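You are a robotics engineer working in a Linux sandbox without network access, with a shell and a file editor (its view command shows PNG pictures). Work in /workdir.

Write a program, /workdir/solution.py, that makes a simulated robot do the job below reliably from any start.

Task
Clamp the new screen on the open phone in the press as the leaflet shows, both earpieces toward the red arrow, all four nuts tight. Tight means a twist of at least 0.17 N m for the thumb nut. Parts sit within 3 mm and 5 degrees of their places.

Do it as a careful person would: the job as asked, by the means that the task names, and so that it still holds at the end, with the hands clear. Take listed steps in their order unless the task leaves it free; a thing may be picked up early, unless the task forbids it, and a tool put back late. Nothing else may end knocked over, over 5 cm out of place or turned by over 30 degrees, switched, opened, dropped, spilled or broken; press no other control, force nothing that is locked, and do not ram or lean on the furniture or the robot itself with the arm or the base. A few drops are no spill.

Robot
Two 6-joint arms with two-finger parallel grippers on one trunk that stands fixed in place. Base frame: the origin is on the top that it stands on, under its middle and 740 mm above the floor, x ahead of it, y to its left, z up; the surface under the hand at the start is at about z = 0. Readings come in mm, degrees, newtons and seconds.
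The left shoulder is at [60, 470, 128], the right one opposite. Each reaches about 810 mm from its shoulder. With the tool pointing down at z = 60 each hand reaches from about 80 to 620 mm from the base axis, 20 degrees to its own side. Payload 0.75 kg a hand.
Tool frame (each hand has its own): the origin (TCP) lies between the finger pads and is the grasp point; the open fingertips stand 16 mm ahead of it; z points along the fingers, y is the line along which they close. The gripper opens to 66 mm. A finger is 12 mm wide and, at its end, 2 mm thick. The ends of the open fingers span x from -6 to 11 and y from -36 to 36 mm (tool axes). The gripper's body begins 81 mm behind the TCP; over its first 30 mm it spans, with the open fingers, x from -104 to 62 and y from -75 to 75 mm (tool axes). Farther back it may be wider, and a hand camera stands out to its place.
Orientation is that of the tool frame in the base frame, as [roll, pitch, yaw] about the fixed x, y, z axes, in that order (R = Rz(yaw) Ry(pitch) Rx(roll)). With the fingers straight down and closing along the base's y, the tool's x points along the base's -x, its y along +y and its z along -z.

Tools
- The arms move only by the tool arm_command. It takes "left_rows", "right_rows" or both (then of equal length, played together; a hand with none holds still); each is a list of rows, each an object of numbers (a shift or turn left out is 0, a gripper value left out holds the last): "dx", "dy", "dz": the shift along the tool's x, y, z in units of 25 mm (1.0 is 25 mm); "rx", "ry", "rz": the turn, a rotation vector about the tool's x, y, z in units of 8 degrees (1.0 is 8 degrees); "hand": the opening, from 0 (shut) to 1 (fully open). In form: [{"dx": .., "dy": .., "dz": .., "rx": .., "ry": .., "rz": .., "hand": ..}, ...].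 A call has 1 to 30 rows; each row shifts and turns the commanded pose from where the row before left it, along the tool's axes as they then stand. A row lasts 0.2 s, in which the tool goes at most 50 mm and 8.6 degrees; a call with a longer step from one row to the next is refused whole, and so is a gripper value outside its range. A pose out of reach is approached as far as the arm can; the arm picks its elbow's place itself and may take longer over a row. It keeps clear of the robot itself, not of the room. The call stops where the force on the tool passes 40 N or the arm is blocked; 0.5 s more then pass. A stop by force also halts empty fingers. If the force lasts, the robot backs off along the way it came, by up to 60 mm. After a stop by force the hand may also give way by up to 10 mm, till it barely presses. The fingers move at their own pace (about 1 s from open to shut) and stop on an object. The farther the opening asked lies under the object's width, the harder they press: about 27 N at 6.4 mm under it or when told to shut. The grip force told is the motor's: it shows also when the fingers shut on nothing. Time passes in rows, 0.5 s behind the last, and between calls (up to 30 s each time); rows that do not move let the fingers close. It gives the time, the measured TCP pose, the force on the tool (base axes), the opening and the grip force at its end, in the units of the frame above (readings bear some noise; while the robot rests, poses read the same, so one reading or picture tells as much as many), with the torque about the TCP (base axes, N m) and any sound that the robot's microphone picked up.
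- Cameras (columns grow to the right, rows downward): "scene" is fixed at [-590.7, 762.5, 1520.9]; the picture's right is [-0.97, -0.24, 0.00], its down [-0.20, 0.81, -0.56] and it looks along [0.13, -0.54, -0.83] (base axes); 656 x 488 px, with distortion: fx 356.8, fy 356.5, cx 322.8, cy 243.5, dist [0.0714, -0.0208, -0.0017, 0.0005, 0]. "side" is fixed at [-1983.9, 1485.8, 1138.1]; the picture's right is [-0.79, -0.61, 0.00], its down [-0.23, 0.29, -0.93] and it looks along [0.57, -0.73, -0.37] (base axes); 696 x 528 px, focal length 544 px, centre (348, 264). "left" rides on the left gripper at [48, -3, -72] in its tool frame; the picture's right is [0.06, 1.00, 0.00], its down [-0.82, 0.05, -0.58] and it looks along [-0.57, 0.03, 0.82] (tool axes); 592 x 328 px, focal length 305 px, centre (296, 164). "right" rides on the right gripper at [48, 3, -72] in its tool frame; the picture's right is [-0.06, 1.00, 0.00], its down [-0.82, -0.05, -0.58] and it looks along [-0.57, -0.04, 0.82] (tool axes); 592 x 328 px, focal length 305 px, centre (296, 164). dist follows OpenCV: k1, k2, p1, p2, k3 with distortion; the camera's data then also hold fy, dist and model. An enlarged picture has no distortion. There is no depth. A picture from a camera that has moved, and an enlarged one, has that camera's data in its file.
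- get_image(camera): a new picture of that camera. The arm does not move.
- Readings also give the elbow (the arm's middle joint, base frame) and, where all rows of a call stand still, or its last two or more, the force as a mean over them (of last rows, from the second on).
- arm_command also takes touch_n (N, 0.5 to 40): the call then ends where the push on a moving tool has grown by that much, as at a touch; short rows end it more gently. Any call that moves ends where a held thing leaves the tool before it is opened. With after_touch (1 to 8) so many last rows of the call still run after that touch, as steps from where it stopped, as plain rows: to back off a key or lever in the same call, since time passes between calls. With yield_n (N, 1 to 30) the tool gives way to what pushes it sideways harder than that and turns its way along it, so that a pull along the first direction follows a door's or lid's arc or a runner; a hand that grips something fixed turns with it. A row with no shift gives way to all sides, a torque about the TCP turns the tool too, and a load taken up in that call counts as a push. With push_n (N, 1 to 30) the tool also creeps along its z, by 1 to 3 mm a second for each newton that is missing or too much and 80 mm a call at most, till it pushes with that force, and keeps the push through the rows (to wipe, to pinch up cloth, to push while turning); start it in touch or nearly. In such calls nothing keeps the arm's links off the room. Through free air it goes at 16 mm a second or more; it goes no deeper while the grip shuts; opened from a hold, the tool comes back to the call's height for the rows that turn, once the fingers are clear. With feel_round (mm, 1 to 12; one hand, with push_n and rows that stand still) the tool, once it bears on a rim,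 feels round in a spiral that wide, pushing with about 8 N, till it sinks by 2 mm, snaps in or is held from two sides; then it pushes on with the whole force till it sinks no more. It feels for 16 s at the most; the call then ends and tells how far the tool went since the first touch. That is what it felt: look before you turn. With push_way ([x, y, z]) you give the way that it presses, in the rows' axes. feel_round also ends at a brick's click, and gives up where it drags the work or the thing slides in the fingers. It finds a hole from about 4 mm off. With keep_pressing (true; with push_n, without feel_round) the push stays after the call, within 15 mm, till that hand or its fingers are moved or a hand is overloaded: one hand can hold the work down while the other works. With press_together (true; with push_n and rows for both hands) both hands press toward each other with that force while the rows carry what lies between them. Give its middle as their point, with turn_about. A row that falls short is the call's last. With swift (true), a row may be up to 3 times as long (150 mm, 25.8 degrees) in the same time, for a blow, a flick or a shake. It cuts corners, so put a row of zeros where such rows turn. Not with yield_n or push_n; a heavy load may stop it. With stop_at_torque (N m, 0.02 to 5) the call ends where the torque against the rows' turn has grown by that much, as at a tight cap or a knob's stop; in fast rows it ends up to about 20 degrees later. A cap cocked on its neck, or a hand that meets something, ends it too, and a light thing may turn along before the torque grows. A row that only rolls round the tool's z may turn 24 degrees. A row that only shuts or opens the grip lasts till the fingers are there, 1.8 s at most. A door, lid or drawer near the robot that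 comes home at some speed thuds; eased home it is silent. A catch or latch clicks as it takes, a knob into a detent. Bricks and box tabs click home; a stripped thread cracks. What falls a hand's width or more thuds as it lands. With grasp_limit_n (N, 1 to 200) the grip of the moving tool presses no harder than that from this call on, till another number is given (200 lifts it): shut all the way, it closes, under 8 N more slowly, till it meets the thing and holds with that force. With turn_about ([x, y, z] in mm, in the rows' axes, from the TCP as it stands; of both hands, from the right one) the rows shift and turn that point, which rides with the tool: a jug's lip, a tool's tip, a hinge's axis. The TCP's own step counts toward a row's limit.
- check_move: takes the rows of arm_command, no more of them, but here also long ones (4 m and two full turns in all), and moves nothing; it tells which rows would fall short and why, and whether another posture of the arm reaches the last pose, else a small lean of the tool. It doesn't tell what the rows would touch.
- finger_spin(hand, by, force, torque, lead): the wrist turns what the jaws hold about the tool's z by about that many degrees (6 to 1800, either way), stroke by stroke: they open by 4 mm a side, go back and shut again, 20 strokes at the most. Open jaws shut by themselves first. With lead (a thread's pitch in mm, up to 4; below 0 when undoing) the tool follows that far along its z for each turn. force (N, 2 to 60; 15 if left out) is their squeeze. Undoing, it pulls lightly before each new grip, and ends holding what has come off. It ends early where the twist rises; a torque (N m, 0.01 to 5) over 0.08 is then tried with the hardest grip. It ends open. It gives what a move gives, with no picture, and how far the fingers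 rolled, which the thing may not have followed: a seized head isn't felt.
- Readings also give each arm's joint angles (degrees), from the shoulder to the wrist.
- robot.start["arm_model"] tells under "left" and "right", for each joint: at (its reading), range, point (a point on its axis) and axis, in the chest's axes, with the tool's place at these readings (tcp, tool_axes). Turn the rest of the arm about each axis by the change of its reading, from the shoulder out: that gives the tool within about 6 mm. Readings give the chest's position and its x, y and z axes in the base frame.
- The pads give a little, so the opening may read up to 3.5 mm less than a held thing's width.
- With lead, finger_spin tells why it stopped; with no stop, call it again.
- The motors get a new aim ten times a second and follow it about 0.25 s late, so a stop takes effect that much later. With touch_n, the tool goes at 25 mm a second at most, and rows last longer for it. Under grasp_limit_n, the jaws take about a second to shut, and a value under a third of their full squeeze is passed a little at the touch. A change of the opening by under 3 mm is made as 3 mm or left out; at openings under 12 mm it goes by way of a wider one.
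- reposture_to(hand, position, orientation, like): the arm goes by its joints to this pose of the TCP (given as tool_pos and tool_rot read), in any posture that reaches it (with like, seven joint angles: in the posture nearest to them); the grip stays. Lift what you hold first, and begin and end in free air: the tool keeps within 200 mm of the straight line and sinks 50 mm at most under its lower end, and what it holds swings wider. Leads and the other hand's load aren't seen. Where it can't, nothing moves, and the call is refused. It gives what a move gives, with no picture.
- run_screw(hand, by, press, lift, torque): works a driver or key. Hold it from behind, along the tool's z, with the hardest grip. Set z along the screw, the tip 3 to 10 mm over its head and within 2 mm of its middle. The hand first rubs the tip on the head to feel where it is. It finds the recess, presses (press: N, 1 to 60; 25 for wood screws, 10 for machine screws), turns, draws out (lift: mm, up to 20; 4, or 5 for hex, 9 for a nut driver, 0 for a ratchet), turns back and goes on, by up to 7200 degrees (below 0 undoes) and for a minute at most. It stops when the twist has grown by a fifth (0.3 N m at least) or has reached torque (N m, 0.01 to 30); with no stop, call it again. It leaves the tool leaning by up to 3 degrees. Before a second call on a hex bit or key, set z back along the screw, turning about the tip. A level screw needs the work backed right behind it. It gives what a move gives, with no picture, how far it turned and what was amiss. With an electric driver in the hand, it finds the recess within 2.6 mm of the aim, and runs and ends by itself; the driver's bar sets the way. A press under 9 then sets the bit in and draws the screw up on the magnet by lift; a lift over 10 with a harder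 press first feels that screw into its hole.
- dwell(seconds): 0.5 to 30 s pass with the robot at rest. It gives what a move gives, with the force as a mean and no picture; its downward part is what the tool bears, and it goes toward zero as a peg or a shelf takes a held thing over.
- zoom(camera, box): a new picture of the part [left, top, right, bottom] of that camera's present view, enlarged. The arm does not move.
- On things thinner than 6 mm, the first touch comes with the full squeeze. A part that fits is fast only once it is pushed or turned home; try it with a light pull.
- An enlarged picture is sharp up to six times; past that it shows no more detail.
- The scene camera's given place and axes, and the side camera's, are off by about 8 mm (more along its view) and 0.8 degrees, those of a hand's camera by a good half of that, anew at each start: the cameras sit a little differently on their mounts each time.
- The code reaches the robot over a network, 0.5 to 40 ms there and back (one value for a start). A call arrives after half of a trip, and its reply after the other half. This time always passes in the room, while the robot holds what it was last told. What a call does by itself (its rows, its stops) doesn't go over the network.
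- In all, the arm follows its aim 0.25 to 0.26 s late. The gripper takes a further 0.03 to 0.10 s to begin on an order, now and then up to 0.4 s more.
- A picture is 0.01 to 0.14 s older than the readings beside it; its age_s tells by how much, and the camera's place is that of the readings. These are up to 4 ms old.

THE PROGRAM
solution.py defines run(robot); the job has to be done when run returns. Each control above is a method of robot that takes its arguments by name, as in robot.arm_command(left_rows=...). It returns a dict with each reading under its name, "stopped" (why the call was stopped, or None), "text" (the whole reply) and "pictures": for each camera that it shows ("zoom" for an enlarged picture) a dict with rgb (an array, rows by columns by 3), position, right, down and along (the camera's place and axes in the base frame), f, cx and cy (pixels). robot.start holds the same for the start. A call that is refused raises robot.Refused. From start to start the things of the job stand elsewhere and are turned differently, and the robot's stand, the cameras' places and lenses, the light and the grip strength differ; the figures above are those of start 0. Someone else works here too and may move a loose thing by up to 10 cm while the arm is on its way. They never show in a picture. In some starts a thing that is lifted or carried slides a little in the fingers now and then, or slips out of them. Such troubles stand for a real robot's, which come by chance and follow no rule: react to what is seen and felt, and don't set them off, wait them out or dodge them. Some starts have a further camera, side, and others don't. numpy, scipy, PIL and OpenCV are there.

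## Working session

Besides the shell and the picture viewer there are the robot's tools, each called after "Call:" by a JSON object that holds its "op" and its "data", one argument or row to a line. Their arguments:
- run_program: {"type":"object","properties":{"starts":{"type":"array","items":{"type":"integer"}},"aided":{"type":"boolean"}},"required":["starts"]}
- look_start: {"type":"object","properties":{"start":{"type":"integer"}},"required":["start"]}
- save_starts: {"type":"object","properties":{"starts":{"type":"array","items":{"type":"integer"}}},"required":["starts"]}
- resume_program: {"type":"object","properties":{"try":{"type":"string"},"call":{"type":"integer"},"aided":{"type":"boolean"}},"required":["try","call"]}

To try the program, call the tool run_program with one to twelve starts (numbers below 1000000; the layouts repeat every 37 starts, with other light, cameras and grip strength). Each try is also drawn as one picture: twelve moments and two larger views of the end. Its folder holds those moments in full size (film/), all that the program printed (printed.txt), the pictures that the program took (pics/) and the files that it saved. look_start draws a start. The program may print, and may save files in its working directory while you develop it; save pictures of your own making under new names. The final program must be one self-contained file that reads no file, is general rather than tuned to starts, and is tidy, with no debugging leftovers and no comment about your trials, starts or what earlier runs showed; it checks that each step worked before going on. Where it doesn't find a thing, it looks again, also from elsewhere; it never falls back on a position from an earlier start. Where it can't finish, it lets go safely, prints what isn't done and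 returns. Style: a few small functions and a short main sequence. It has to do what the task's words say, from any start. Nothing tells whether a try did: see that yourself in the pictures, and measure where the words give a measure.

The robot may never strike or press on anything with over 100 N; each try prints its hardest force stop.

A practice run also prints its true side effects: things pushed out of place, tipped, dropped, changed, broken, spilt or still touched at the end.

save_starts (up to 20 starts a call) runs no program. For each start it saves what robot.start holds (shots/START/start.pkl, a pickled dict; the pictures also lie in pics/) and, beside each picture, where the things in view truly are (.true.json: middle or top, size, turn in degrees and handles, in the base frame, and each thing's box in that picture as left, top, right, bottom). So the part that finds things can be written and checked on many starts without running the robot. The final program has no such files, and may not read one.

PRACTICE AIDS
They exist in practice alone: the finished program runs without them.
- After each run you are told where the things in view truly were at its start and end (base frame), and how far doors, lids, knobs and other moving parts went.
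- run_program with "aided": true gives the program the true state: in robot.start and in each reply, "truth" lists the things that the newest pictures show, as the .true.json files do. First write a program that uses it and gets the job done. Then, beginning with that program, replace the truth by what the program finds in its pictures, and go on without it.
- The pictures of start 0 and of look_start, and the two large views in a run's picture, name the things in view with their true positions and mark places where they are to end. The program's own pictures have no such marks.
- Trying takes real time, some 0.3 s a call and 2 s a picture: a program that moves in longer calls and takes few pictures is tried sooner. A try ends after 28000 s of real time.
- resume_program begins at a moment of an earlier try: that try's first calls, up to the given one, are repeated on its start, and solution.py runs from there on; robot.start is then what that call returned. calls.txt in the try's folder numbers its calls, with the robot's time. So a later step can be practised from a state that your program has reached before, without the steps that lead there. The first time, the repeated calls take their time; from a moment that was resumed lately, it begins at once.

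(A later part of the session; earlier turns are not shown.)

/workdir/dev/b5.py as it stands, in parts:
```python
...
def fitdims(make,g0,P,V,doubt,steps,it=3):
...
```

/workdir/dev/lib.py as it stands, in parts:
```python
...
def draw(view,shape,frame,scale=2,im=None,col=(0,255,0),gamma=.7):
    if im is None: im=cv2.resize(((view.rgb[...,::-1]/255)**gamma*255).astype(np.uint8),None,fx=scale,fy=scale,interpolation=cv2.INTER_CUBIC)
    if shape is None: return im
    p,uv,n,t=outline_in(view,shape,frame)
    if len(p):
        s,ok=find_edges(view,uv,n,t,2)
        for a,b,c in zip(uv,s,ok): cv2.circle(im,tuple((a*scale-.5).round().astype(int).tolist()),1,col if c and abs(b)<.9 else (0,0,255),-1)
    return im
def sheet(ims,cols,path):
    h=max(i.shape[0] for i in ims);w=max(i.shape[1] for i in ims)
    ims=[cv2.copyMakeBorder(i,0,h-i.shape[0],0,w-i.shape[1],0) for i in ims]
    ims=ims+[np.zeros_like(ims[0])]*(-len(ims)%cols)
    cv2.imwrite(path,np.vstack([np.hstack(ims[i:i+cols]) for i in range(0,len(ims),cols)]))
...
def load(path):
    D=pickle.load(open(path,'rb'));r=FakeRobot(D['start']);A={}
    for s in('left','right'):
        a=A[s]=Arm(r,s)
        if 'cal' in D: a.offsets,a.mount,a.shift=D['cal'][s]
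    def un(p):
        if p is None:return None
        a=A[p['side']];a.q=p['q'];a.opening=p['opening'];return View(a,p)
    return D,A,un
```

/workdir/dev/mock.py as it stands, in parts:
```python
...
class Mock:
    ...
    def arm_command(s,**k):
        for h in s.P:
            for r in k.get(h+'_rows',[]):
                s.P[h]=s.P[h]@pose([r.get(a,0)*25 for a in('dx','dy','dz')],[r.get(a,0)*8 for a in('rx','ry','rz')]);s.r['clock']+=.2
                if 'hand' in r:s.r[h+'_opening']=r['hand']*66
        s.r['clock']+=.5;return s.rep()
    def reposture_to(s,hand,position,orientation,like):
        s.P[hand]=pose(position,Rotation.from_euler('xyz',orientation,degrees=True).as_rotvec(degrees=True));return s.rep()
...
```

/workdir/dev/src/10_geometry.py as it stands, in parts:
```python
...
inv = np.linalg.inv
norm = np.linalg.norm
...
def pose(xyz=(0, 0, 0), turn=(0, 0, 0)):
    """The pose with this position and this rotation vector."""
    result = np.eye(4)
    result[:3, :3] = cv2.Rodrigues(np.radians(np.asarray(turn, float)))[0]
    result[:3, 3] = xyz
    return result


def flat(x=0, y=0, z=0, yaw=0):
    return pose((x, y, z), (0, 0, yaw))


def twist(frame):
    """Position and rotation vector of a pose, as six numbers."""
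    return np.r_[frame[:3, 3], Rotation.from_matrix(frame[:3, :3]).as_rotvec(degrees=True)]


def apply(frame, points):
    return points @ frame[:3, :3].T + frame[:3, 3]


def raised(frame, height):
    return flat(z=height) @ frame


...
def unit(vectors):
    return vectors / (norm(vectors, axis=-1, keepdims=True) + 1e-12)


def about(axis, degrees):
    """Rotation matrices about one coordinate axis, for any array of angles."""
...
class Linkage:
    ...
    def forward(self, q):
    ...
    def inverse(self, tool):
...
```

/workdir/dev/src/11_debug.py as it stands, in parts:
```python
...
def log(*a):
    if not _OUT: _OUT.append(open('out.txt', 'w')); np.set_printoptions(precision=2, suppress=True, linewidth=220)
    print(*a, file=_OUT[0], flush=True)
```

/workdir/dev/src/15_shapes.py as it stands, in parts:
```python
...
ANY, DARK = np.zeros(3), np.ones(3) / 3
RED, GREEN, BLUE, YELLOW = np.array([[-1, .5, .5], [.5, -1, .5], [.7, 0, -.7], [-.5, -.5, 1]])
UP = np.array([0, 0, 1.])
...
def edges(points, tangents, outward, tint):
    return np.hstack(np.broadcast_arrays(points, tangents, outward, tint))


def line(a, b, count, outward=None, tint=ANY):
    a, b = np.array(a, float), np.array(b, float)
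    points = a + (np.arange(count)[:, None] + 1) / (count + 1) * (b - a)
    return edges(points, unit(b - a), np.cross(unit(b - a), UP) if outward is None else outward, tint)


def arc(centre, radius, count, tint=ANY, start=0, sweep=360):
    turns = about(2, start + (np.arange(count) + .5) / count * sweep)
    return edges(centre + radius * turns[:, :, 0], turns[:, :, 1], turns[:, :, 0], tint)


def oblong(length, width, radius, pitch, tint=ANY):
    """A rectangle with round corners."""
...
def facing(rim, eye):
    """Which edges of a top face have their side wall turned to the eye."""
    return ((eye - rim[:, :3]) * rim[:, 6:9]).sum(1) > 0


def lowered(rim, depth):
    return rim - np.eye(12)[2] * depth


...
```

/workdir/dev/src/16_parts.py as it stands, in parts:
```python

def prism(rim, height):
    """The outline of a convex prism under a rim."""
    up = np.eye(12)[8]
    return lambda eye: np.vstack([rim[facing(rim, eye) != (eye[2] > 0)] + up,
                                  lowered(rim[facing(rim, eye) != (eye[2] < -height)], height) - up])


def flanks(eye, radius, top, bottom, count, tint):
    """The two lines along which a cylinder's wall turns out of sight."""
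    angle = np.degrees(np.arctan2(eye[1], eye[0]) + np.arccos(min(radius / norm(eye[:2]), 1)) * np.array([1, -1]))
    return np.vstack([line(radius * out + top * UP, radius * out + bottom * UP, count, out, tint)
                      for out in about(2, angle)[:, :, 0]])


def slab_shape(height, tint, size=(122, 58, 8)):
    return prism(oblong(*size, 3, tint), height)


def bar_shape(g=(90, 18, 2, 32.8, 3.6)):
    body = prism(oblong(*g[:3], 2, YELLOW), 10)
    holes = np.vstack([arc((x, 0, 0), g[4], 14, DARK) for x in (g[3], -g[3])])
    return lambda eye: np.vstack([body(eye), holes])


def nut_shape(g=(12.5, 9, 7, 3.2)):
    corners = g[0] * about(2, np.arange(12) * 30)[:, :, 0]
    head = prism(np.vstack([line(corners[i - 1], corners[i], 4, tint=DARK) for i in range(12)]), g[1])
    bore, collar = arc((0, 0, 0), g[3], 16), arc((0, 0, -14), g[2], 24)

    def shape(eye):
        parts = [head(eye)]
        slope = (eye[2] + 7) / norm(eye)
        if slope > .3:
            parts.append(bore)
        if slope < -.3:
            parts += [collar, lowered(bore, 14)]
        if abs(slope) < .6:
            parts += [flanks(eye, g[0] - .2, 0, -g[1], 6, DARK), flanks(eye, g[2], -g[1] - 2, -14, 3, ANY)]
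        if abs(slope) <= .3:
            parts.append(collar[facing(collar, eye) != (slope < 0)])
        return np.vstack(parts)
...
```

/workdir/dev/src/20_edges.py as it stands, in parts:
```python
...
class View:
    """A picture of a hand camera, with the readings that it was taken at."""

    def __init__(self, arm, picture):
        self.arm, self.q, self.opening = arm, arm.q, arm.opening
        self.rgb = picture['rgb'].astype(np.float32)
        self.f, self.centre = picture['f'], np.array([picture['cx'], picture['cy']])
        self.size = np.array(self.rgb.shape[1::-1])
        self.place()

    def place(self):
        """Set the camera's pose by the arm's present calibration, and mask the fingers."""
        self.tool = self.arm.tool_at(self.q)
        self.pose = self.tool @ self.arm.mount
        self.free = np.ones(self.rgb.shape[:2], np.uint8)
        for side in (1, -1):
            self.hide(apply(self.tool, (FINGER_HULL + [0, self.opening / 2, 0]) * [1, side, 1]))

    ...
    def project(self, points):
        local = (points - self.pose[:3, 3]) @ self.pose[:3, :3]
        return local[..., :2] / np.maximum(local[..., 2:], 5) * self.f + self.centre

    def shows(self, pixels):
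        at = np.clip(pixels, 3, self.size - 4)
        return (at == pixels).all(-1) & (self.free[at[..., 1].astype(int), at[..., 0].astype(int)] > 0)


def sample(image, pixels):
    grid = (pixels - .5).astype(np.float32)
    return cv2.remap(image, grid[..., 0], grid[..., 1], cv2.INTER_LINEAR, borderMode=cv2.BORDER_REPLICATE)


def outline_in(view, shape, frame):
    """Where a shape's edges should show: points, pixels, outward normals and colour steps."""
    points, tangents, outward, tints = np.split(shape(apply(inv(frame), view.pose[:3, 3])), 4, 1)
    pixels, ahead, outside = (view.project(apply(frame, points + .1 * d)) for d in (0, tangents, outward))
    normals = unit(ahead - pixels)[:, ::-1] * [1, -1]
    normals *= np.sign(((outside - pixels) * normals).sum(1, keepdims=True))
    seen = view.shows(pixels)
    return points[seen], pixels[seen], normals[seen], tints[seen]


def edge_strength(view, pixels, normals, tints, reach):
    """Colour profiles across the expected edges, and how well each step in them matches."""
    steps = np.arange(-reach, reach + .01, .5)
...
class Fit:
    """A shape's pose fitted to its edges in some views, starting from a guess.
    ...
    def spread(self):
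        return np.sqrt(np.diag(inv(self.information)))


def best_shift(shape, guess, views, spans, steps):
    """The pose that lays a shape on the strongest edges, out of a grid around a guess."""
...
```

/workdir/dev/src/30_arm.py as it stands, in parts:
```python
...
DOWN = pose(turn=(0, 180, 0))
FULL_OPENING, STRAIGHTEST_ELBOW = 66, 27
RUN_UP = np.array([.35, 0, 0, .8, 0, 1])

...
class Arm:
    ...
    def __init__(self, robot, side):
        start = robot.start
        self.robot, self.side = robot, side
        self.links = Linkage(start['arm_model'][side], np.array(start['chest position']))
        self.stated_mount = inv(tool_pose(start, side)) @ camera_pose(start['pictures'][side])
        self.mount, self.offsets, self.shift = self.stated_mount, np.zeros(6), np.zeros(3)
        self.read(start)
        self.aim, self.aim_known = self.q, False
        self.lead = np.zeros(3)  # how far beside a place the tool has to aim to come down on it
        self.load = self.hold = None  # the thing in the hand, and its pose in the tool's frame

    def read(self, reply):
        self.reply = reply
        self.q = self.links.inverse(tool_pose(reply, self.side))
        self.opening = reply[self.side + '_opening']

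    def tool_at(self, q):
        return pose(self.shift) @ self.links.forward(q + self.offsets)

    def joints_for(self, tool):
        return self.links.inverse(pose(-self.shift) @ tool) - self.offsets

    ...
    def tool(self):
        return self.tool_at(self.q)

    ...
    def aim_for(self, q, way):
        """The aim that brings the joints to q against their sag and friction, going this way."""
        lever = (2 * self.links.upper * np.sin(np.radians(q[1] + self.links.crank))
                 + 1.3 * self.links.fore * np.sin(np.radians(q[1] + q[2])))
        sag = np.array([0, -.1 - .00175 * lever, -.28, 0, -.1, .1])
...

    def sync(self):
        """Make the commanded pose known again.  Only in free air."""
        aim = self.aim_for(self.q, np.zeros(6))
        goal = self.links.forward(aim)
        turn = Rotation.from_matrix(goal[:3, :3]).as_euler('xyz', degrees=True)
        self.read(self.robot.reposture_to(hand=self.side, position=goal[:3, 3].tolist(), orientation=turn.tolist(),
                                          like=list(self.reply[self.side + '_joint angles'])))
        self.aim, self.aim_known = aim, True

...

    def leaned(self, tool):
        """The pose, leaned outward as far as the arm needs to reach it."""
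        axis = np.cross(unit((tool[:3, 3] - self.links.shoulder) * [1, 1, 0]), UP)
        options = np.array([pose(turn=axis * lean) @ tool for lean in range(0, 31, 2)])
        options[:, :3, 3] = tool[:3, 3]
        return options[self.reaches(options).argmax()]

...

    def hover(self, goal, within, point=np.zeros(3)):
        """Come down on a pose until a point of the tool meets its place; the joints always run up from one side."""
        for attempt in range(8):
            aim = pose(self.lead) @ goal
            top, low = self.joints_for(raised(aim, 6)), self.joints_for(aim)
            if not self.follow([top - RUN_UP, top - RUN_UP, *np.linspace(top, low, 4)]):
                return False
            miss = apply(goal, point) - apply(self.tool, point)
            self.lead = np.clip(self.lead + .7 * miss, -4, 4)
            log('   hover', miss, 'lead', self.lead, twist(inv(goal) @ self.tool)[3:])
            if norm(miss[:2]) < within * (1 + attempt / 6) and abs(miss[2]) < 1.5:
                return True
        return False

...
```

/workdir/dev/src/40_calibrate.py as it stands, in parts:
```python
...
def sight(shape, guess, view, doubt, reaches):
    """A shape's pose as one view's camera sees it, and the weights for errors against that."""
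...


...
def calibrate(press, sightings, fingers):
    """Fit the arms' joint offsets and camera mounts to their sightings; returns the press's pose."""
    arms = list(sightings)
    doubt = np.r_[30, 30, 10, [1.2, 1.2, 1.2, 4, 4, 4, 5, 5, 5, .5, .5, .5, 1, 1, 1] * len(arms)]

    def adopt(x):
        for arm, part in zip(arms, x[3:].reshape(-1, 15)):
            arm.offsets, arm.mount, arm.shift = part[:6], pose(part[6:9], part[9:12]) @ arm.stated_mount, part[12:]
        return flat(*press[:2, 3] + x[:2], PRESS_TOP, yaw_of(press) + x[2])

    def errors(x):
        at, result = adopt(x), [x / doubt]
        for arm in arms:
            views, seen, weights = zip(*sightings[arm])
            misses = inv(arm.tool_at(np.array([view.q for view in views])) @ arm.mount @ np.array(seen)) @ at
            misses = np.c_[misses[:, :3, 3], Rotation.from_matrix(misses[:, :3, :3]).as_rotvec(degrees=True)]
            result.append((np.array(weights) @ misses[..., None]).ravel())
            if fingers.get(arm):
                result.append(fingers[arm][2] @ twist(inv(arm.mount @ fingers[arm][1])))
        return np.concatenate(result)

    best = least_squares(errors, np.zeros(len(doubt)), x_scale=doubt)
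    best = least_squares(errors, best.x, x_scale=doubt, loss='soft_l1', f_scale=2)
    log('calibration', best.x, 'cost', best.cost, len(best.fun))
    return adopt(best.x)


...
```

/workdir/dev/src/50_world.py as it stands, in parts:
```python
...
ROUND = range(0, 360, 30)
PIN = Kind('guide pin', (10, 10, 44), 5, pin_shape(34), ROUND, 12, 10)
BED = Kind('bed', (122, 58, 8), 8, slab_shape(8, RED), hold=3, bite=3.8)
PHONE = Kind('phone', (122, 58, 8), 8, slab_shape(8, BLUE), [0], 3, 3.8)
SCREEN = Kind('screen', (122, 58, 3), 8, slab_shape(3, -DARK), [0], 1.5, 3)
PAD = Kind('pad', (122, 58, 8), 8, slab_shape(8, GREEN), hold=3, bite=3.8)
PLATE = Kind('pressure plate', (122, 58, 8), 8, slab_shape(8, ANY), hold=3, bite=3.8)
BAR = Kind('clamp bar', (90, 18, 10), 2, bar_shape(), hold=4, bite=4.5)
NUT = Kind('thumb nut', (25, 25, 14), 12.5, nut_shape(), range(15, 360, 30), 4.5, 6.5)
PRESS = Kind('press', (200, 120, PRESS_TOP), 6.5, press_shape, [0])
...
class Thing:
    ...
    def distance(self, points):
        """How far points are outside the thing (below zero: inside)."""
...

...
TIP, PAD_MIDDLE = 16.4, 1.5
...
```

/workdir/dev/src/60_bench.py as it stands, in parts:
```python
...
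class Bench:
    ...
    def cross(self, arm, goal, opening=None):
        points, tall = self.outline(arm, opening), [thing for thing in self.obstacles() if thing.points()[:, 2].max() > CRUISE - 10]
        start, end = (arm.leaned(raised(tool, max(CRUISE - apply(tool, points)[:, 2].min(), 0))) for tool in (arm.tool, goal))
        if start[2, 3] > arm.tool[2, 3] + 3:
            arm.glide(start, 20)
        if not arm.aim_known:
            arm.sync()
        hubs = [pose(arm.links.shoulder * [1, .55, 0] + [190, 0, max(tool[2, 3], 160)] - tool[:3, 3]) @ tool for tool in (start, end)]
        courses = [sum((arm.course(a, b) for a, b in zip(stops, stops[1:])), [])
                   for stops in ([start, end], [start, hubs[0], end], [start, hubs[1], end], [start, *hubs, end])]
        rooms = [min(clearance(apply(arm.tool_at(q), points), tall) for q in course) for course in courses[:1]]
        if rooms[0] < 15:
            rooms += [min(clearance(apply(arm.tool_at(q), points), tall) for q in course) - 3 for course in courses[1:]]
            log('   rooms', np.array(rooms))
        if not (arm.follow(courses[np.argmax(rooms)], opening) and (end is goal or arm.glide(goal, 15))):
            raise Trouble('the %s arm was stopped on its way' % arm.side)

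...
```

```bash
cd /workdir/dev; python - <<'E'
import re
def sub(f,a,b,n=1):
    s=open(f).read(); assert a in s,(f,a); open(f,'w').write(s.replace(a,b,n))
f='src/30_arm.py'
sub(f,"RUN_UP = np.array([.35, 0, 0, .8, 0, 1])","DESCENT = np.array([1, 1, 1, 1, -1, 1])  # the side from which each joint runs up to an exact pose\nRUN_UP = DESCENT * [.45, .6, .6, .6, .6, .8]\nFINEST_SCALE = 4.5  # pixels per mm")
sub(f,"self.mount, self.offsets, self.shift = self.stated_mount, np.zeros(6), np.zeros(3)","self.mount, self.offsets, self.base = self.stated_mount, np.zeros(6), np.eye(4)")
sub(f,"""        self.aim, self.aim_known = self.q, False
        self.lead = np.zeros(3)  # how far beside a place the tool has to aim to come down on it
""","""        self.aim = self.q
        self.bias = np.zeros(6)  # what the aim needs on top of sag and friction, as learned on the way
""")
sub(f,"return pose(self.shift) @ self.links.forward(q + self.offsets)","return self.base @ self.links.forward(q + self.offsets)")
sub(f,"self.links.inverse(pose(-self.shift) @ tool)","self.links.inverse(inv(self.base) @ tool)")
s=open(f).read()
i=s.index("    def sync(self):");j=s.index("    def leaned(self")
s=s[:i]+'''    def jump(self, aim):
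        """Set the aim outright.  Over a short way this lands more exactly than rows do."""
        goal = self.links.forward(aim)
        turn = Rotation.from_matrix(goal[:3, :3]).as_euler('xyz', degrees=True)
        try:
            self.read(self.robot.reposture_to(hand=self.side, position=goal[:3, 3].tolist(), orientation=turn.tolist(),
                                              like=list(self.reply[self.side + '_joint angles'])))
            if self.reply['stopped']: log('JUMP STOP', self.reply['stopped'], tail(self.reply))
        except self.robot.Refused as e:
            log('JUMP REFUSED', e)
            self.play(self.rows([aim]))
        self.aim = aim

    def sync(self):
        """Stay, and make the aim known again after a call that moved it."""
        self.aim = self.q
        self.jump(self.aim_for(self.q, 0))

    def rows(self, aims):
        """The rows that lead through these aims."""
        fine = [self.aim]
        for aim in aims:
            step = twist(inv(self.links.forward(fine[-1])) @ self.links.forward(aim))
            fine += list(np.linspace(fine[-1], aim, 2 + int(max(norm(step[:3]) / 46, norm(step[3:]) / 8.2)))[1:])
        frames, self.aim = self.links.forward(np.array(fine)), fine[-1]
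        steps = [twist(inv(a) @ b) / [25, 25, 25, 8, 8, 8] for a, b in zip(frames, frames[1:])]
        return [dict(zip(('dx', 'dy', 'dz', 'rx', 'ry', 'rz'), step.tolist())) for step in steps]

    def play(self, rows):
        """False if the robot stopped on the way."""
        for first in range(0, len(rows), 30):
            self.read(self.robot.arm_command(**{self.side + '_rows': rows[first:first + 30]}))
            if self.reply['stopped'] or 'short' in self.reply['text']:
                log('STOP', self.reply['stopped'], tail(self.reply))
                return False
        return True

    def follow(self, path, opening=None):
        """Take the joints through a list of angles; False if the robot stopped on the way."""
        aims, before, way = [], self.q, np.zeros(6)
        for q in path:
            way = np.where(abs(q - before) > .04, np.sign(q - before), way)
            aims.append(self.aim_for(q, way))
            before = q
        rows = self.rows(aims)
        if opening is not None:
            rows[0]['hand'] = min(opening / FULL_OPENING, 1)
        arrived = self.play(rows)
        if not arrived:
            self.sync()
        return arrived

    def rest(self):
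        """Let the arm come to rest where it is, with no joint on the point of slipping."""
        self.follow([self.q])

    def set_fingers(self, opening):
        self.rest()
        self.play([dict(hand=min(opening / FULL_OPENING, 1))])

'''+s[j:]
i=s.index("    def hover(self");
s=s[:i]+'''    def step(self, tool):
        """Make one exact move down to a pose; returns how far each joint is from there."""
        q = self.joints_for(tool)
        self.jump(self.aim_for(q, DESCENT) + self.bias)
        self.read(self.robot.dwell(seconds=.5))
        return q - self.q

    def learn(self, lag):
        self.bias = np.clip(self.bias + lag, -.7, .7)

    def hover(self, goal, within, point=np.zeros(3)):
        """Come down on a pose in free air, until a point of the tool meets its place."""
        for attempt in range(7):
            self.jump(self.aim_for(self.joints_for(goal) - RUN_UP, -DESCENT))
            lag = self.step(goal)
            miss = apply(goal, point) - apply(self.tool, point)
            log('   hover', miss, 'lag', lag, 'bias', self.bias)
            if norm(miss[:2]) < within * (1 + attempt / 5) and abs(miss[2]) < 1.2:
                return
            self.learn(lag * (.5 if attempt else .9))

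    def sink(self, goal, stride=7):
        """Go straight down to a pose in steps; False if something is in the way."""
        height = self.tool[2, 3] - goal[2, 3]
        for left in np.linspace(height, 0, 2 + int(abs(height) / stride))[1:]:
            lag = self.step(raised(goal, left))
            log('   sink', round(left, 1), (raised(goal, left) - self.tool)[:3, 3], self.reply[self.side + '_contact_force'])
            if self.tool[2, 3] - goal[2, 3] - left > 2.2:
                return False
            self.learn(lag * [0, .3, .3, 0, .3, 0])
        return True

    def picture(self):
        self.rest()
        return View(self, self.robot.get_image(camera=self.side)['pictures'][self.side])

    def close_up(self, points):
        """An enlarged picture that shows these points."""
        self.rest()
        whole = View(self, self.robot.start['pictures'][self.side])
        pixels = np.clip(whole.project(points), 0, whole.size)
        half = whole.size / 2 * np.clip((np.ptp(pixels, axis=0) / whole.size).max(), 1 / 4, 1)
        middle = np.clip((pixels.min(0) + pixels.max(0)) / 2, half, whole.size - half)
        box = [int(round(edge)) for edge in np.r_[middle - half, middle + half]]
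        picture = self.robot.zoom(camera=self.side, box=box)['pictures']['zoom']
        return View(self, picture, FINEST_SCALE * norm(points.mean(0) - whole.pose[:3, 3]) / picture['f'])
'''
open(f,'w').write(s)

f='src/20_edges.py'
sub(f,"""    def __init__(self, arm, picture):
        self.arm, self.q, self.opening = arm, arm.q, arm.opening
        self.rgb = picture['rgb'].astype(np.float32)
        self.f, self.centre = picture['f'], np.array([picture['cx'], picture['cy']])
""","""    def __init__(self, arm, picture, scale=1):
        self.arm, self.q, self.opening, scale = arm, arm.q, arm.opening, min(scale, 1)
        self.rgb = cv2.resize(picture['rgb'].astype(np.float32), None, fx=scale, fy=scale, interpolation=cv2.INTER_AREA)
        self.f, self.centre = scale * picture['f'], scale * np.array([picture['cx'], picture['cy']])
        self.blockers = []  # things that may stand in front of what is looked for
""")
sub(f,"""    seen = view.shows(pixels)
""","""    seen = view.shows(pixels)
    if view.blockers:
        places = apply(frame, points)
        rays = places + np.arange(2, 70, 2.5)[:, None, None] * unit(view.pose[:3, 3] - places)
        seen &= np.min([thing.distance(rays) for thing in view.blockers], axis=(0, 1)) > .8
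""")
f='src/40_calibrate.py'
sub(f,"[1.2, 1.2, 1.2, 4, 4, 4, 5, 5, 5, .5, .5, .5, 1, 1, 1]","[1.2, 1.2, 1.2, 4, 4, 4, 5, 5, 5, .5, .5, .5, 1, 1, 1, .5, .5]")
sub(f,"""x[3:].reshape(-1, 15)):
            arm.offsets, arm.mount, arm.shift = part[:6], pose(part[6:9], part[9:12]) @ arm.stated_mount, part[12:]
""","""x[3:].reshape(-1, 17)):
            arm.offsets, arm.mount = part[:6], pose(part[6:9], part[9:12]) @ arm.stated_mount
            arm.base = pose(arm.links.shoulder + part[12:15], (*part[15:], 0)) @ pose(-arm.links.shoulder)
""")
sub('src/60_bench.py',"""        if not arm.aim_known:
            arm.sync()
""","")
sub('lib.py',"if 'cal' in D: a.offsets,a.mount,a.shift=D['cal'][s]","if 'cal' in D: a.offsets,a.mount,b=D['cal'][s];a.base=pose(b) if len(b)==3 else b")
sub('lib.py',"""    def un(p):
        if p is None:return None
        a=A[p['side']];a.q=p['q'];a.opening=p['opening'];return View(a,p)""","""    def un(p,at=None):
        if p is None:return None
        a=A[p['side']];a.q=p['q'];a.opening=p['opening'];v=View(a,p)
        return v if at is None else View(a,p,FINEST_SCALE*norm(at-v.pose[:3,3])/p['f'])""")
open('src/11_debug.py','a').write('''def tail(reply): return ' | '.join(l for l in reply['text'].split('\\n') if not l.startswith(('left_', 'right_', 'chest', 'clock')))[:500]
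''')
open('src/16_parts.py','w').write('''

def prism(rim, height):
    """The outline of a convex prism under a rim."""
    up = np.eye(12)[8]
    return lambda eye: np.vstack([rim[facing(rim, eye) != (eye[2] > 0)] + up,
                                  lowered(rim[facing(rim, eye) != (eye[2] < -height)], height) - up])


def flanks(eye, radius, top, bottom, count, tint):
    """The two lines along which a cylinder's wall turns out of sight."""
    angle = np.degrees(np.arctan2(eye[1], eye[0]) + np.arccos(min(radius / norm(eye[:2]), 1)) * np.array([1, -1]))
    return np.vstack([line(radius * out + top * UP, radius * out + bottom * UP, count, out, tint)
                      for out in about(2, angle)[:, :, 0]])


def placed(shape, frame):
    """A shape as it stands in another frame."""
    def there(eye):
        points, tangents, outward, tints = np.split(shape(apply(inv(frame), eye)), 4, 1)
        return edges(apply(frame, points), tangents @ frame[:3, :3].T, outward @ frame[:3, :3].T, tints)
    return there


def slab_shape(height, tint, width=57.4):
    return prism(oblong(121.5, width, 7, 3, tint), height)


BAR_BODY = prism(oblong(89.6, 17.6, 2, 2, YELLOW), 10)
BAR_HOLES = np.vstack([arc((x, 0, 0), 4, 14, DARK) for x in (32.8, -32.8)])
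NUT_CORNERS = 12.54 * about(2, np.arange(12) * 30)[:, :, 0]
NUT_HEAD = prism(np.vstack([line(NUT_CORNERS[i - 1], NUT_CORNERS[i], 4, tint=DARK) for i in range(12)]), 10.4)
NUT_BORE, NUT_COLLAR = arc((0, 0, 0), 3.33, 16), arc((0, 0, -14), 7, 24)
PIN_BODY, PIN_FLAT = prism(arc((0, 0, 0), 5, 24), 100), arc((0, 0, 0), 3.62, 16)


def bar_shape(eye):
    return np.vstack([BAR_BODY(eye), BAR_HOLES])


def nut_shape(eye):
    parts = [NUT_HEAD(eye)]
    slope = (eye[2] + 7) / norm(eye)
    if slope > .3:
        parts.append(NUT_BORE)
    if slope < -.3:
        parts += [NUT_COLLAR, lowered(NUT_BORE, 14)]
    if abs(slope) < .6:
        parts.append(flanks(eye, 12.3, 0, -10.4, 6, DARK))
    if abs(slope) <= .3:
        parts += [NUT_COLLAR[facing(NUT_COLLAR, eye) != (slope < 0)], flanks(eye, 7, -11.5, -14, 2, ANY)]
    return np.vstack(parts)


def pin_shape(length):
    """A pin that shows this far down from its top."""
    body = prism(arc((0, 0, 0), 5, 24), length - 2.2)
    return lambda eye: np.vstack([lowered(body(eye + 2.2 * UP), 2.2), PIN_FLAT,
                                  flanks(eye, 5, -2.2, -length, 14, ANY)])
''')
sub('src/16_parts.py',"PIN_BODY, PIN_FLAT = prism(arc((0, 0, 0), 5, 24), 100), arc((0, 0, 0), 3.62, 16)","PIN_FLAT = arc((0, 0, 0), 3.62, 16)")
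f='src/50_world.py'
s=open(f).read().replace('(122, 58, 8), 8,','(121.5, 57.4, 8), 7,').replace('(122, 58, 3), 8,','(121.5, 57.4, 3), 7,').replace('(90, 18, 10), 2, bar_shape()','(89.6, 17.6, 10), 2, bar_shape').replace('nut_shape()','nut_shape').replace('pin_shape(34)','pin_shape(35)')
open(f,'w').write(s)
E
cat > c3.py <<'E'
from lib import *
K={k.name:k for k in(PIN,BED,PHONE,SCREEN,PAD,PLATE,BAR,NUT)}
PADS=flat(PAD_MIDDLE,0,10)
def holdfit(v,k,P):
    sh=pin_shape(42) if k is PIN else slab_shape(8,RED if k is BED else GREEN,57.5-.52*(57.2-v.opening)) if k in(BED,PAD) else k.shape
    pads=v.tool@PADS;inner=inv(pads)@P;sh=placed(sh,inner)
    g=best_shift(sh,pads,[v],(6,1,3,0,12,0),(.5,.5,1,1,1.5,1))
    f=Fit(sh,g,[v],(3,.7,2,1,6,10 if k is NUT else 1.5));return f,pads,inner,sh
if __name__=='__main__':
  for st in (6,18,2):
    D,A,un=load(f'../runs/014_start{st}/log.pkl');hs=[]
    for tag,name,P,V in D['data']:
        if tag!='hold':continue
        k=K[name];v=un(V[0],P[:3,3]);f,pads,inner,sh=holdfit(v,k,P)
        print(st,name[-6:].ljust(6),twist(inv(pads)@f.pose),round(f.match,2),int(f.count),f.spread()[[0,2,4]],twist(inv(v.tool)@f.pose@inner@DOWN)[:3])
        im=draw(v,sh,f.pose,370/v.size[0],gamma=.55);hs.append(im)
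    sheet(hs[4:],5,f'../pics/h{st}.png')
E
python c3.py | awk 'NR<=34 || NR>52'| cut -c1-150 | head -60
```

```text
6 de pin [ 0.71 -0.01 -0.79 -0.16  0.65 -0.01] 0.91 29 [0.61 0.98 0.56] [ 1.86 -0.13 -6.72]
6 de pin [ 0.41 -0.19 -2.36 -0.7  -2.94 -0.04] 0.7 19 [0.96 1.63 0.93] [ 2.42  0.34 -8.16]
6 de pin [ 0.66 -0.05 -0.73 -0.13  0.53 -0.  ] 0.91 31 [0.64 1.02 0.56] [ 1.31 -0.06 -4.23]
6 de pin [-1.11  0.1   0.19 -0.39 -3.98 -0.  ] 0.68 21 [0.67 1.24 0.57] [ 0.02  0.   -2.55]
6 de pin [ 0.74 -0.04 -0.93 -0.13  0.55 -0.01] 0.91 30 [0.53 0.87 0.46] [ 2.69 -0.01 -5.94]
6 de pin [-2.07 -0.03  1.97  0.14 -2.92  0.01] 0.77 24 [0.54 0.97 0.47] [ 0.23 -0.03 -2.4 ]
6 de pin [ 0.86  0.   -1.06 -0.14  0.5  -0.01] 0.94 29 [0.62 1.01 0.56] [ 2.03 -0.18 -7.47]
6 de pin [-2.1  -0.01  1.81  0.01 -3.27  0.  ] 0.81 22 [0.59 1.04 0.51] [-0.6  -0.18 -4.  ]
6 bed    [ 2.13 -0.16 -2.06 -0.01  0.13 -0.  ] 0.98 64 [0.4  0.14 0.24] [-0.3   0.27  9.45]
6 bed    [ 5.61 -1.38  0.19 -0.38  6.73  1.96] 0.61 39 [1.07 1.15 1.44] [ 4.12 -1.43 13.87]
6 phone  [ 0.76 -0.08 -0.93  0.01  0.1   0.01] 0.94 61 [0.37 0.14 0.25] [2.09 0.18 8.68]
6 phone  [ 6.14  0.39 -1.75  0.03 -3.16 -0.47] 0.4 26 [0.8  0.37 0.59] [ 4.1   1.1  14.43]
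6 screen [ 8.19  0.35 -3.09 -0.36 -4.15 -1.07] 0.71 41 [0.43 0.17 0.3 ] [11.17  0.02  8.48]
6 screen [ 3.43 -0.9   2.58 -0.03 -2.79 -0.66] 0.32 20 [1.36 0.34 1.13] [11.57 -2.76 21.13]
6 pad    [-4.72 -0.13 -2.99 -0.57  0.74  0.23] 0.98 55 [0.41 0.13 0.23] [ 1.46  0.2  10.03]
6 pad    [ 1.03 -1.19 -2.47  0.14 14.58  0.47] 0.4 12 [2.99 1.48 3.58] [10.11  2.5  11.98]
6  plate [ 1.09 -0.01 -0.92 -0.15 -0.11 -0.05] 0.89 58 [0.51 0.16 0.31] [ 2.22 -0.09 10.47]
6  plate [-0.14 -0.55 -3.02 -0.33  2.87 -0.63] 0.92 57 [0.4  0.13 0.2 ] [3.31 0.09 3.63]
6 mp bar [-0.28  0.02 -0.97 -0.01  1.83 -0.3 ] 0.77 44 [0.56 0.43 0.68] [11.27  0.08  7.06]
6 mp bar [ 0.68 -0.36 -2.32 -0.01 -5.51  0.42] 0.71 39 [0.56 0.43 0.89] [12.15  0.23  7.8 ]
6 mp bar [-0.43  0.   -1.16  0.04  2.    0.06] 0.83 69 [0.13 0.25 0.41] [ 1.24 -0.08  8.9 ]
6 mp bar [-0.19 -0.18 -0.17  0.05 -0.93 -0.13] 0.4 33 [0.15 0.45 0.91] [ 1.98 -0.79 10.26]
6 mb nut [ 2.05 -0.57 -1.73 -0.06 -8.11  1.43] 0.43 21 [0.17 0.55 1.14] [ 5.4  -0.01  2.14]
6 mb nut [-1.11  0.    1.37 -0.07  0.03 -0.06] 0.83 43 [0.16 0.25 0.96] [-1.84 -0.2   5.84]
6 mb nut [-1.37  0.06  2.06  0.41 -0.69  5.11] 0.9 44 [0.14 0.25 0.76] [-0.82 -0.22  9.85]
6 mb nut [-1.25 -0.06  1.58 -0.04 -0.47 -0.95] 0.77 37 [0.23 0.34 0.89] [-1.52 -0.26  5.25]
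18 de pin [ 2.75 -0.22  3.45 -0.8  -2.13  0.2 ] 0.71 24 [0.52 1.12 0.69] [ 0.85 -0.33 -9.22]
18 de pin [ 2.7  -0.93 -1.29  0.12 -8.04 -0.03] 0.59 17 [0.47 1.34 0.67] [  3.01  -1.23 -14.7 ]
18 de pin [-4.87 -0.09 -0.89 -0.12 10.47  0.05] 0.51 18 [0.99 1.12 1.06] [-8.42 -0.1  -6.11]
18 de pin [-3.84 -0.18  3.36  0.24 -5.91 -0.02] 0.81 22 [0.58 1.21 0.61] [-3.47 -0.46 -3.71]
18 de pin [ 1.35  0.05 -1.98 -0.23  0.16 -0.02] 0.85 23 [0.63 1.07 0.56] [  0.8   -0.28 -10.06]
18 de pin [-4.48  0.74 -2.08 -0.62 -5.78  0.02] 0.54 13 [0.98 1.77 0.99] [ -3.68  -0.24 -10.84]
18 de pin [ 1.31  0.12  2.73 -0.6  -0.04 -0.07] 0.85 22 [0.6  1.04 0.54] [-0.36 -0.28 -7.95]
18 de pin [ 3.82 -0.79 -2.    0.05 -6.71 -0.08] 0.6 12 [0.85 1.86 0.83] [  3.57  -0.47 -12.87]
2 de pin [-2.07 -0.57  1.39  0.3  -3.95  0.03] 0.75 12 [0.77 1.58 0.77] [-1.01 -0.69 -8.25]
2 de pin [ 0.82  0.08 -2.21  0.02 -1.58 -0.01] 0.74 17 [0.56 1.12 0.69] [ -0.35  -0.01 -10.51]
2 de pin [-5.69 -0.74 -2.79 -0.32  6.42  0.08] 0.57 12 [1.27 1.48 1.63] [ -9.58  -0.92 -10.26]
2 de pin [-1.22  0.05  2.58  0.14  2.48  0.01] 0.83 19 [0.97 1.67 0.98] [ 1.02 -0.32 -5.81]
2 de pin [ 0.53  0.2  -2.99 -0.03 -5.59  0.01] 0.6 12 [0.53 1.32 0.59] [  4.74  -0.18 -10.32]
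2 de pin [ 0.31  0.21 -0.28  0.21  0.88  0.03] 0.92 23 [0.6  1.17 0.64] [ 3.52  0.03 -8.75]
2 de pin [-2.57 -0.5   2.65  0.19 -3.05  0.01] 0.9 18 [0.49 1.12 0.48] [ 1.39 -0.63 -5.03]
2 bed    [ 0.14 -0.09 -2.98  0.06  0.1  -0.01] 0.75 53 [0.65 0.18 0.25] [-10.95   0.49   7.99]
2 bed    [ 6.11  0.08 -1.01  0.05 -2.91 -0.77] 0.42 27 [1.7  0.48 1.32] [-4.44 -0.45 11.5 ]
2 phone  [ 0.75 -0.07 -0.76 -0.14  0.08 -0.03] 0.89 56 [0.35 0.14 0.28] [ 1.72  0.21 10.29]
2 phone  [ 3.6   0.58 -2.24 -0.05 12.77  0.1 ] 0.03 1 [2.93 1.77 4.92] [ 3.11 -0.1  13.55]
2 pad    [ 2.61 -0.15 -3.08 -0.    0.28  0.04] 1.0 69 [0.53 0.22 0.19] [-1.37  0.22 11.84]
2 pad    [ 0.64 -0.89 -1.95  0.52  7.18  2.37] 0.83 58 [0.6  0.2  0.25] [-2.81 -0.   12.32]
2  plate [ 0.76  0.06 -0.85  0.03  0.04  0.01] 0.97 60 [0.4  0.12 0.26] [ 1.05 -0.22 10.65]
2  plate [ 3.23 -0.43 -2.67  0.21 -5.62  1.53] 0.87 48 [0.39 0.16 0.23] [ 2.54 -0.64  8.77]
2 mp bar [ 0.04  0.09 -1.59  0.03  1.75  0.32] 0.73 48 [0.12 0.36 0.43] [ 2.53 -0.17 11.25]
2 mp bar [ 0.54  0.04 -1.3  -0.12  0.61  0.12] 0.84 52 [0.15 0.3  0.44] [ 2.62 -0.43 11.49]
2 mp bar [ 3.5  -1.03 -3.06  0.01 -4.29 -0.07] 0.04 1 [3.   1.88 5.36] [ 3.48 -1.62  7.36]
2 mp bar [-1.02  1.08 -3.11 -0.    9.72  0.21] 0.15 5 [0.52 1.76 3.45] [-1.12  1.01  8.12]
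2 mb nut [-0.81 -0.06  1.15  0.22  0.32  1.75] 0.83 38 [0.14 0.24 0.81] [ 0.28 -0.22  4.65]
2 mb nut [-0.86 -0.06  1.34  0.15 -1.2  -1.13] 0.79 37 [0.15 0.27 0.87] [-0.62 -0.39  4.91]
2 mb nut [-0.96 -0.16  1.32  0.06 -0.39 -0.01] 0.8 37 [0.18 0.28 0.8 ] [-1.12  0.04  3.25]
```

View /workdir/pics/h6.png

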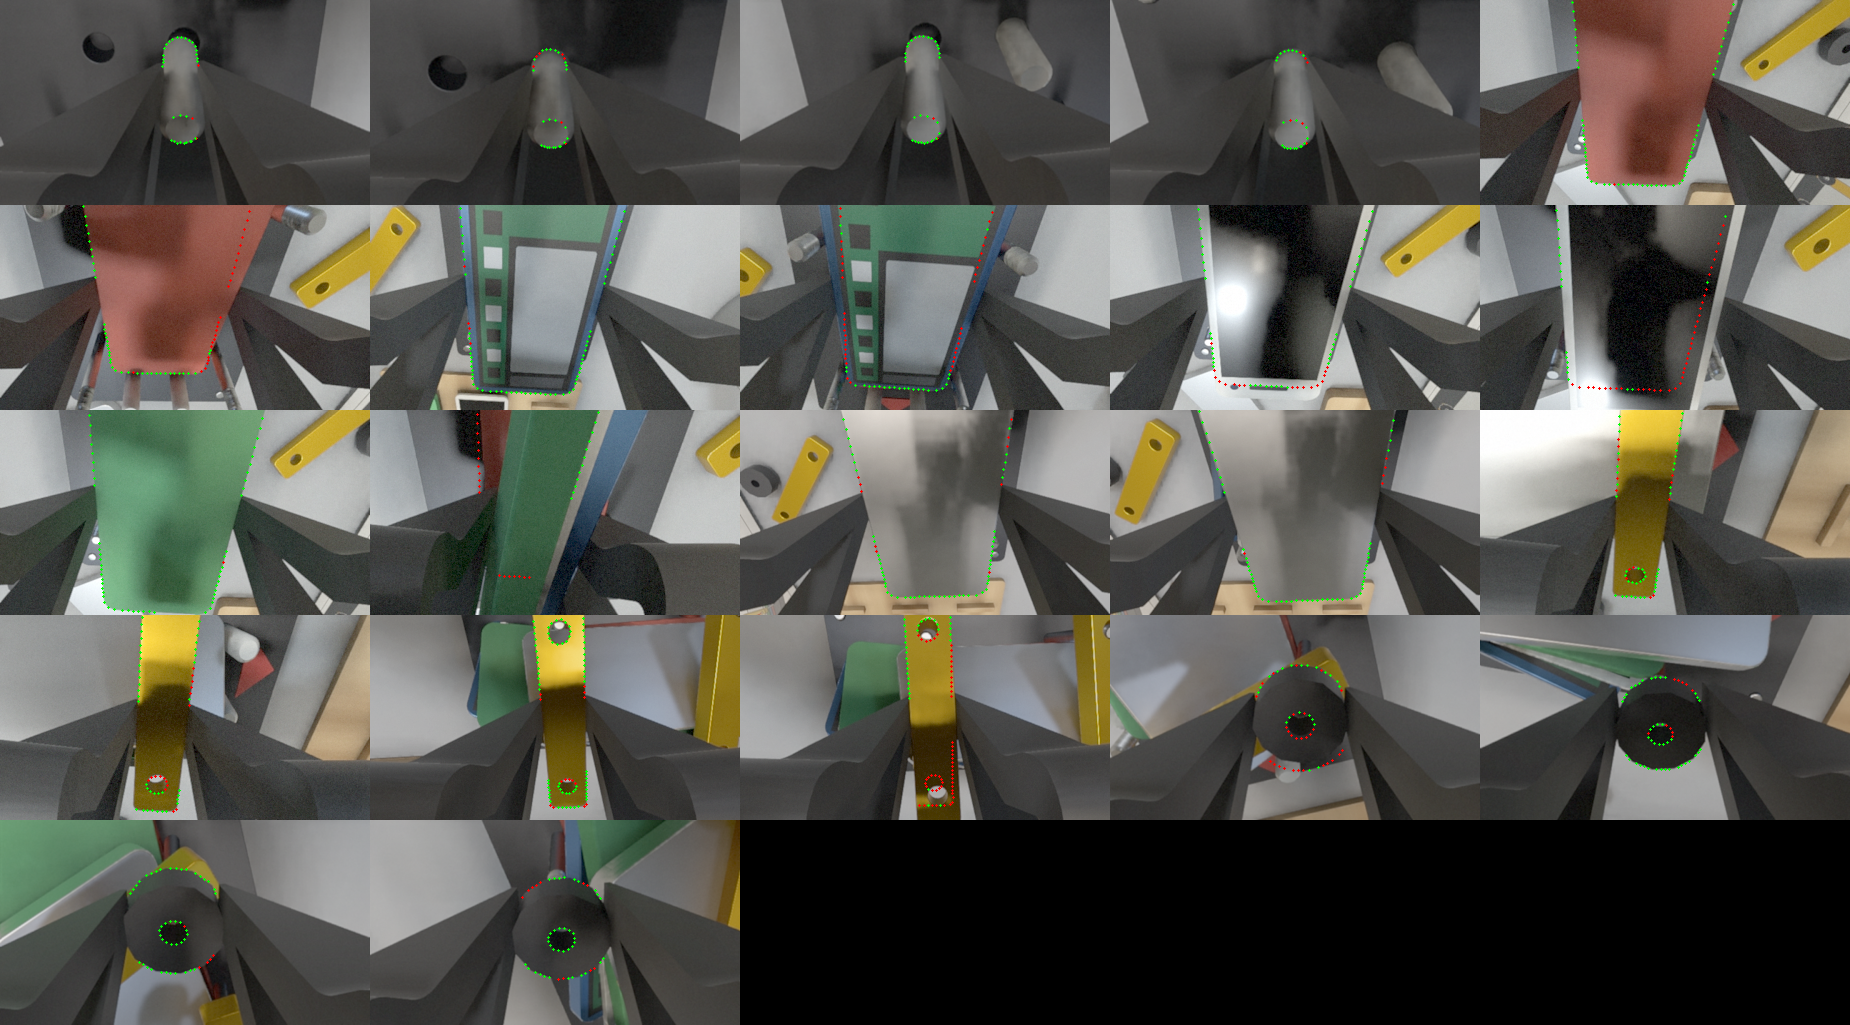

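```bash
cd /workdir/dev; cat > c4.py <<'E'
from lib import *
K={k.name:k for k in(PIN,BED,PHONE,SCREEN,PAD,PLATE,BAR,NUT)}
def rect(v,P,s=6,L=68,W=34):
    x,y=np.meshgrid(np.arange(-L,L,1/s)+.5/s,-np.arange(-W,W,1/s)-.5/s);im=sample(v.rgb,v.project(apply(P,np.stack([x,y,0*x],-1))))
    im=((im[...,::-1]/255)**.7*255).astype(np.uint8).copy()
    for a in range(-60,61,10):cv2.line(im,(int((a+L)*s),0),(int((a+L)*s),14 if a else 30),(0,0,255))
    for a in range(-30,31,10):cv2.line(im,(0,int((a+W)*s)),(14 if a else 30,int((a+W)*s)),(0,0,255))
    return im
if __name__=='__main__':
  hs=[]
  for st in (6,18):
    D,A,un=load(f'../runs/014_start{st}/log.pkl')
    for tag,name,P,V in D['data']:
        if tag=='src' and name in('phone','screen'):
            V=[un(v) for v in V];k=K[name];f=Fit(k.shape,P,V,(5,5,5,2,2,3));hs.append(rect(V[1],f.pose));print(twist(f.pose),f.match)
  sheet(hs,2,'../pics/a.png')
E
python c4.py
```

```text
[181.77 160.15  21.08   0.44  -0.94 -89.87] 0.7539267015706806
[259.74 160.67  16.43  -0.47   0.51 -89.79] 0.9620853080568721
[179.83 264.12  22.43  -0.73   0.64 -90.5 ] 0.8910891089108911
[257.8  264.23  16.41  -0.46   0.53 -90.44] 0.9803921568627451
```

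View /workdir/pics/a.png

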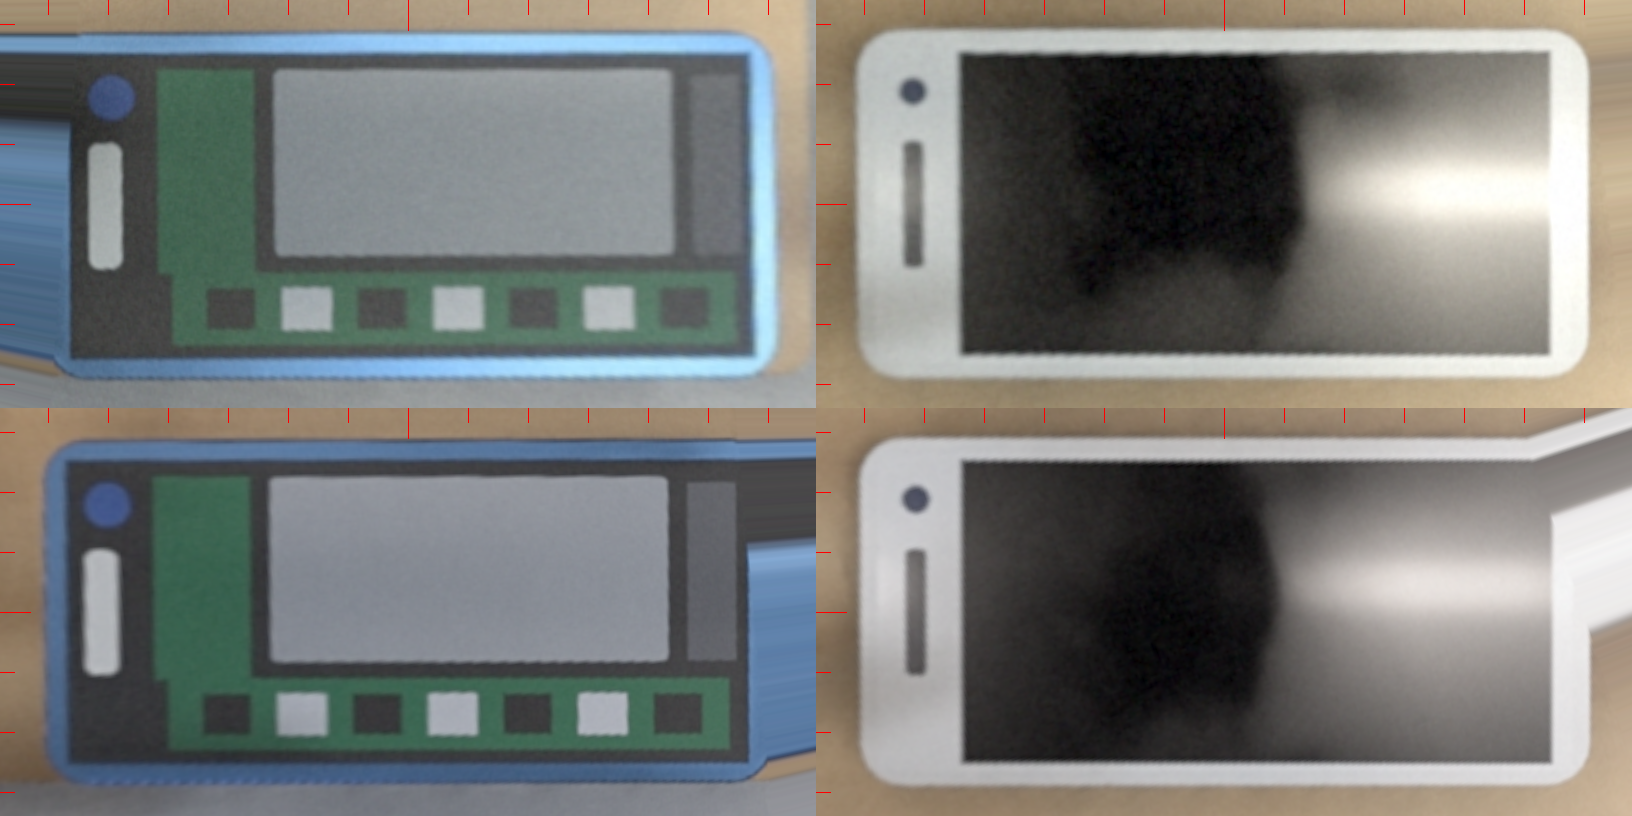

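```bash
cd /workdir/dev; cat b5.py | head -16; cat > c5.py <<'E'
from lib import *
from b5 import fitdims
K={k.name:k for k in(PIN,BED,PHONE,SCREEN,PAD,PLATE,BAR,NUT)}
def box(x0,x1,y0,y1,z,tint,n=(16,8)):
    c=[(x1,y0,z),(x1,y1,z),(x0,y1,z),(x0,y0,z)]
    return np.vstack([line(c[i-1],c[i],n[i%2],tint=tint) for i in range(4)])
def body(g,h,t):
    r=oblong(121.5,57.4,7,3,t);r[:,:2]+=np.sign(r[:,:2])*[(g[0]-121.5)/2,(g[1]-57.4)/2];return prism(r,h)
def phone(g): 
    b=body(g,8,BLUE);m=np.vstack([box(g[2],g[3],g[4],g[5],g[6],-DARK),box(g[7],g[8],-g[9],g[9],g[10],-DARK,(1,6))]);return lambda e:np.vstack([b(e),m])
def screen(g): 
    b=body(g,3,ANY);m=np.vstack([box(g[2],g[3],-g[4],g[4],g[5],DARK,(24,12)),box(g[6],g[7],-g[8],g[8],g[5],DARK,(0,6))]);return lambda e:np.vstack([b(e),m])
for st in (6,18,2):
    D,A,un=load(f'../runs/014_start{st}/log.pkl')
    for tag,name,P,V in D['data']:
        if tag=='src' and name in('phone','screen'):
            V=[un(v) for v in V];P=Fit(K[name].shape,P,V,(5,5,5,2,2,3)).pose@flat(yaw=180)
            if name=='phone': g,P2,s,m=fitdims(phone,(121.5,57.4,-43.7,22.7,-22.5,8.5,0,47.8,53.6,10.5,0),P,V,(5,5,5,2,2,3),(1,.02,1,1,1,1,1,1,1,1,1))
            else: g,P2,s,m=fitdims(screen,(121.5,57.4,-54.5,43.7,25.1,0,50.1,53.3,10.3),P,V,(5,5,5,2,2,3),(1,.02,1,1,1,.3,1,1,1))
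            print(name,g,round(m,2),twist(P2))
E
python c5.py
```

```text
from lib import *
# tray, rack, leaflet, pole dimensions by multi-view fit
def fitdims(make,g0,P,V,doubt,steps,it=3):
    g=np.array(g0,float)
    for r in (6,4,2.5,2,2):
        f=Fit(make(g),P,V,doubt,(r,));P=f.pose
        rows=[]
        for v in V:
            E=f.equations(make(g),v,r)
            if not len(E):continue
            p,uv,n,t=outline_in(v,make(g),P);eye=apply(inv(P),v.pose[:3,3]);A=make(g)(eye);seen=v.shows(v.project(apply(P,A[:,:3])))
            cols=[]
            for k in range(len(g)):
                B=make(g+np.eye(len(g))[k]*.001)(eye)
                cols.append(((v.project(apply(P,B[seen,:3]))-uv)*n).sum(1)*1000 if B.shape==A.shape else np.zeros(len(uv)))
            rows.append(np.c_[E[:,:6],np.array(cols).T,E[:,6:]])
phone [121.97  57.4  -43.5   22.65 -22.13   8.34   0.87  48.2   53.4   10.05   1.01] 0.86 [181.8  159.95  21.04  -0.71  -0.46  90.19]
screen [121.17  57.43 -54.53  44.03  25.52  -0.07  49.65  53.28  10.3 ] 0.95 [259.76 160.58  16.39   0.52   0.4   90.24]
phone [121.12  57.4  -43.11  22.89 -22.48   8.2   -0.08  48.5   53.55  10.24  -0.03] 0.95 [179.8  263.95  22.5    0.75   0.55  89.57]
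screen [121.38  57.42 -54.41  44.16  25.49  -0.08  49.83  53.51  10.3 ] 0.97 [257.8  264.2   16.41   0.54   0.39  89.58]
phone [119.98  57.39 -42.5   23.37 -22.71   7.82   0.84  49.02  54.16  10.61   1.01] 0.86 [326.02 165.38  21.37   0.02   0.18  89.51]
```

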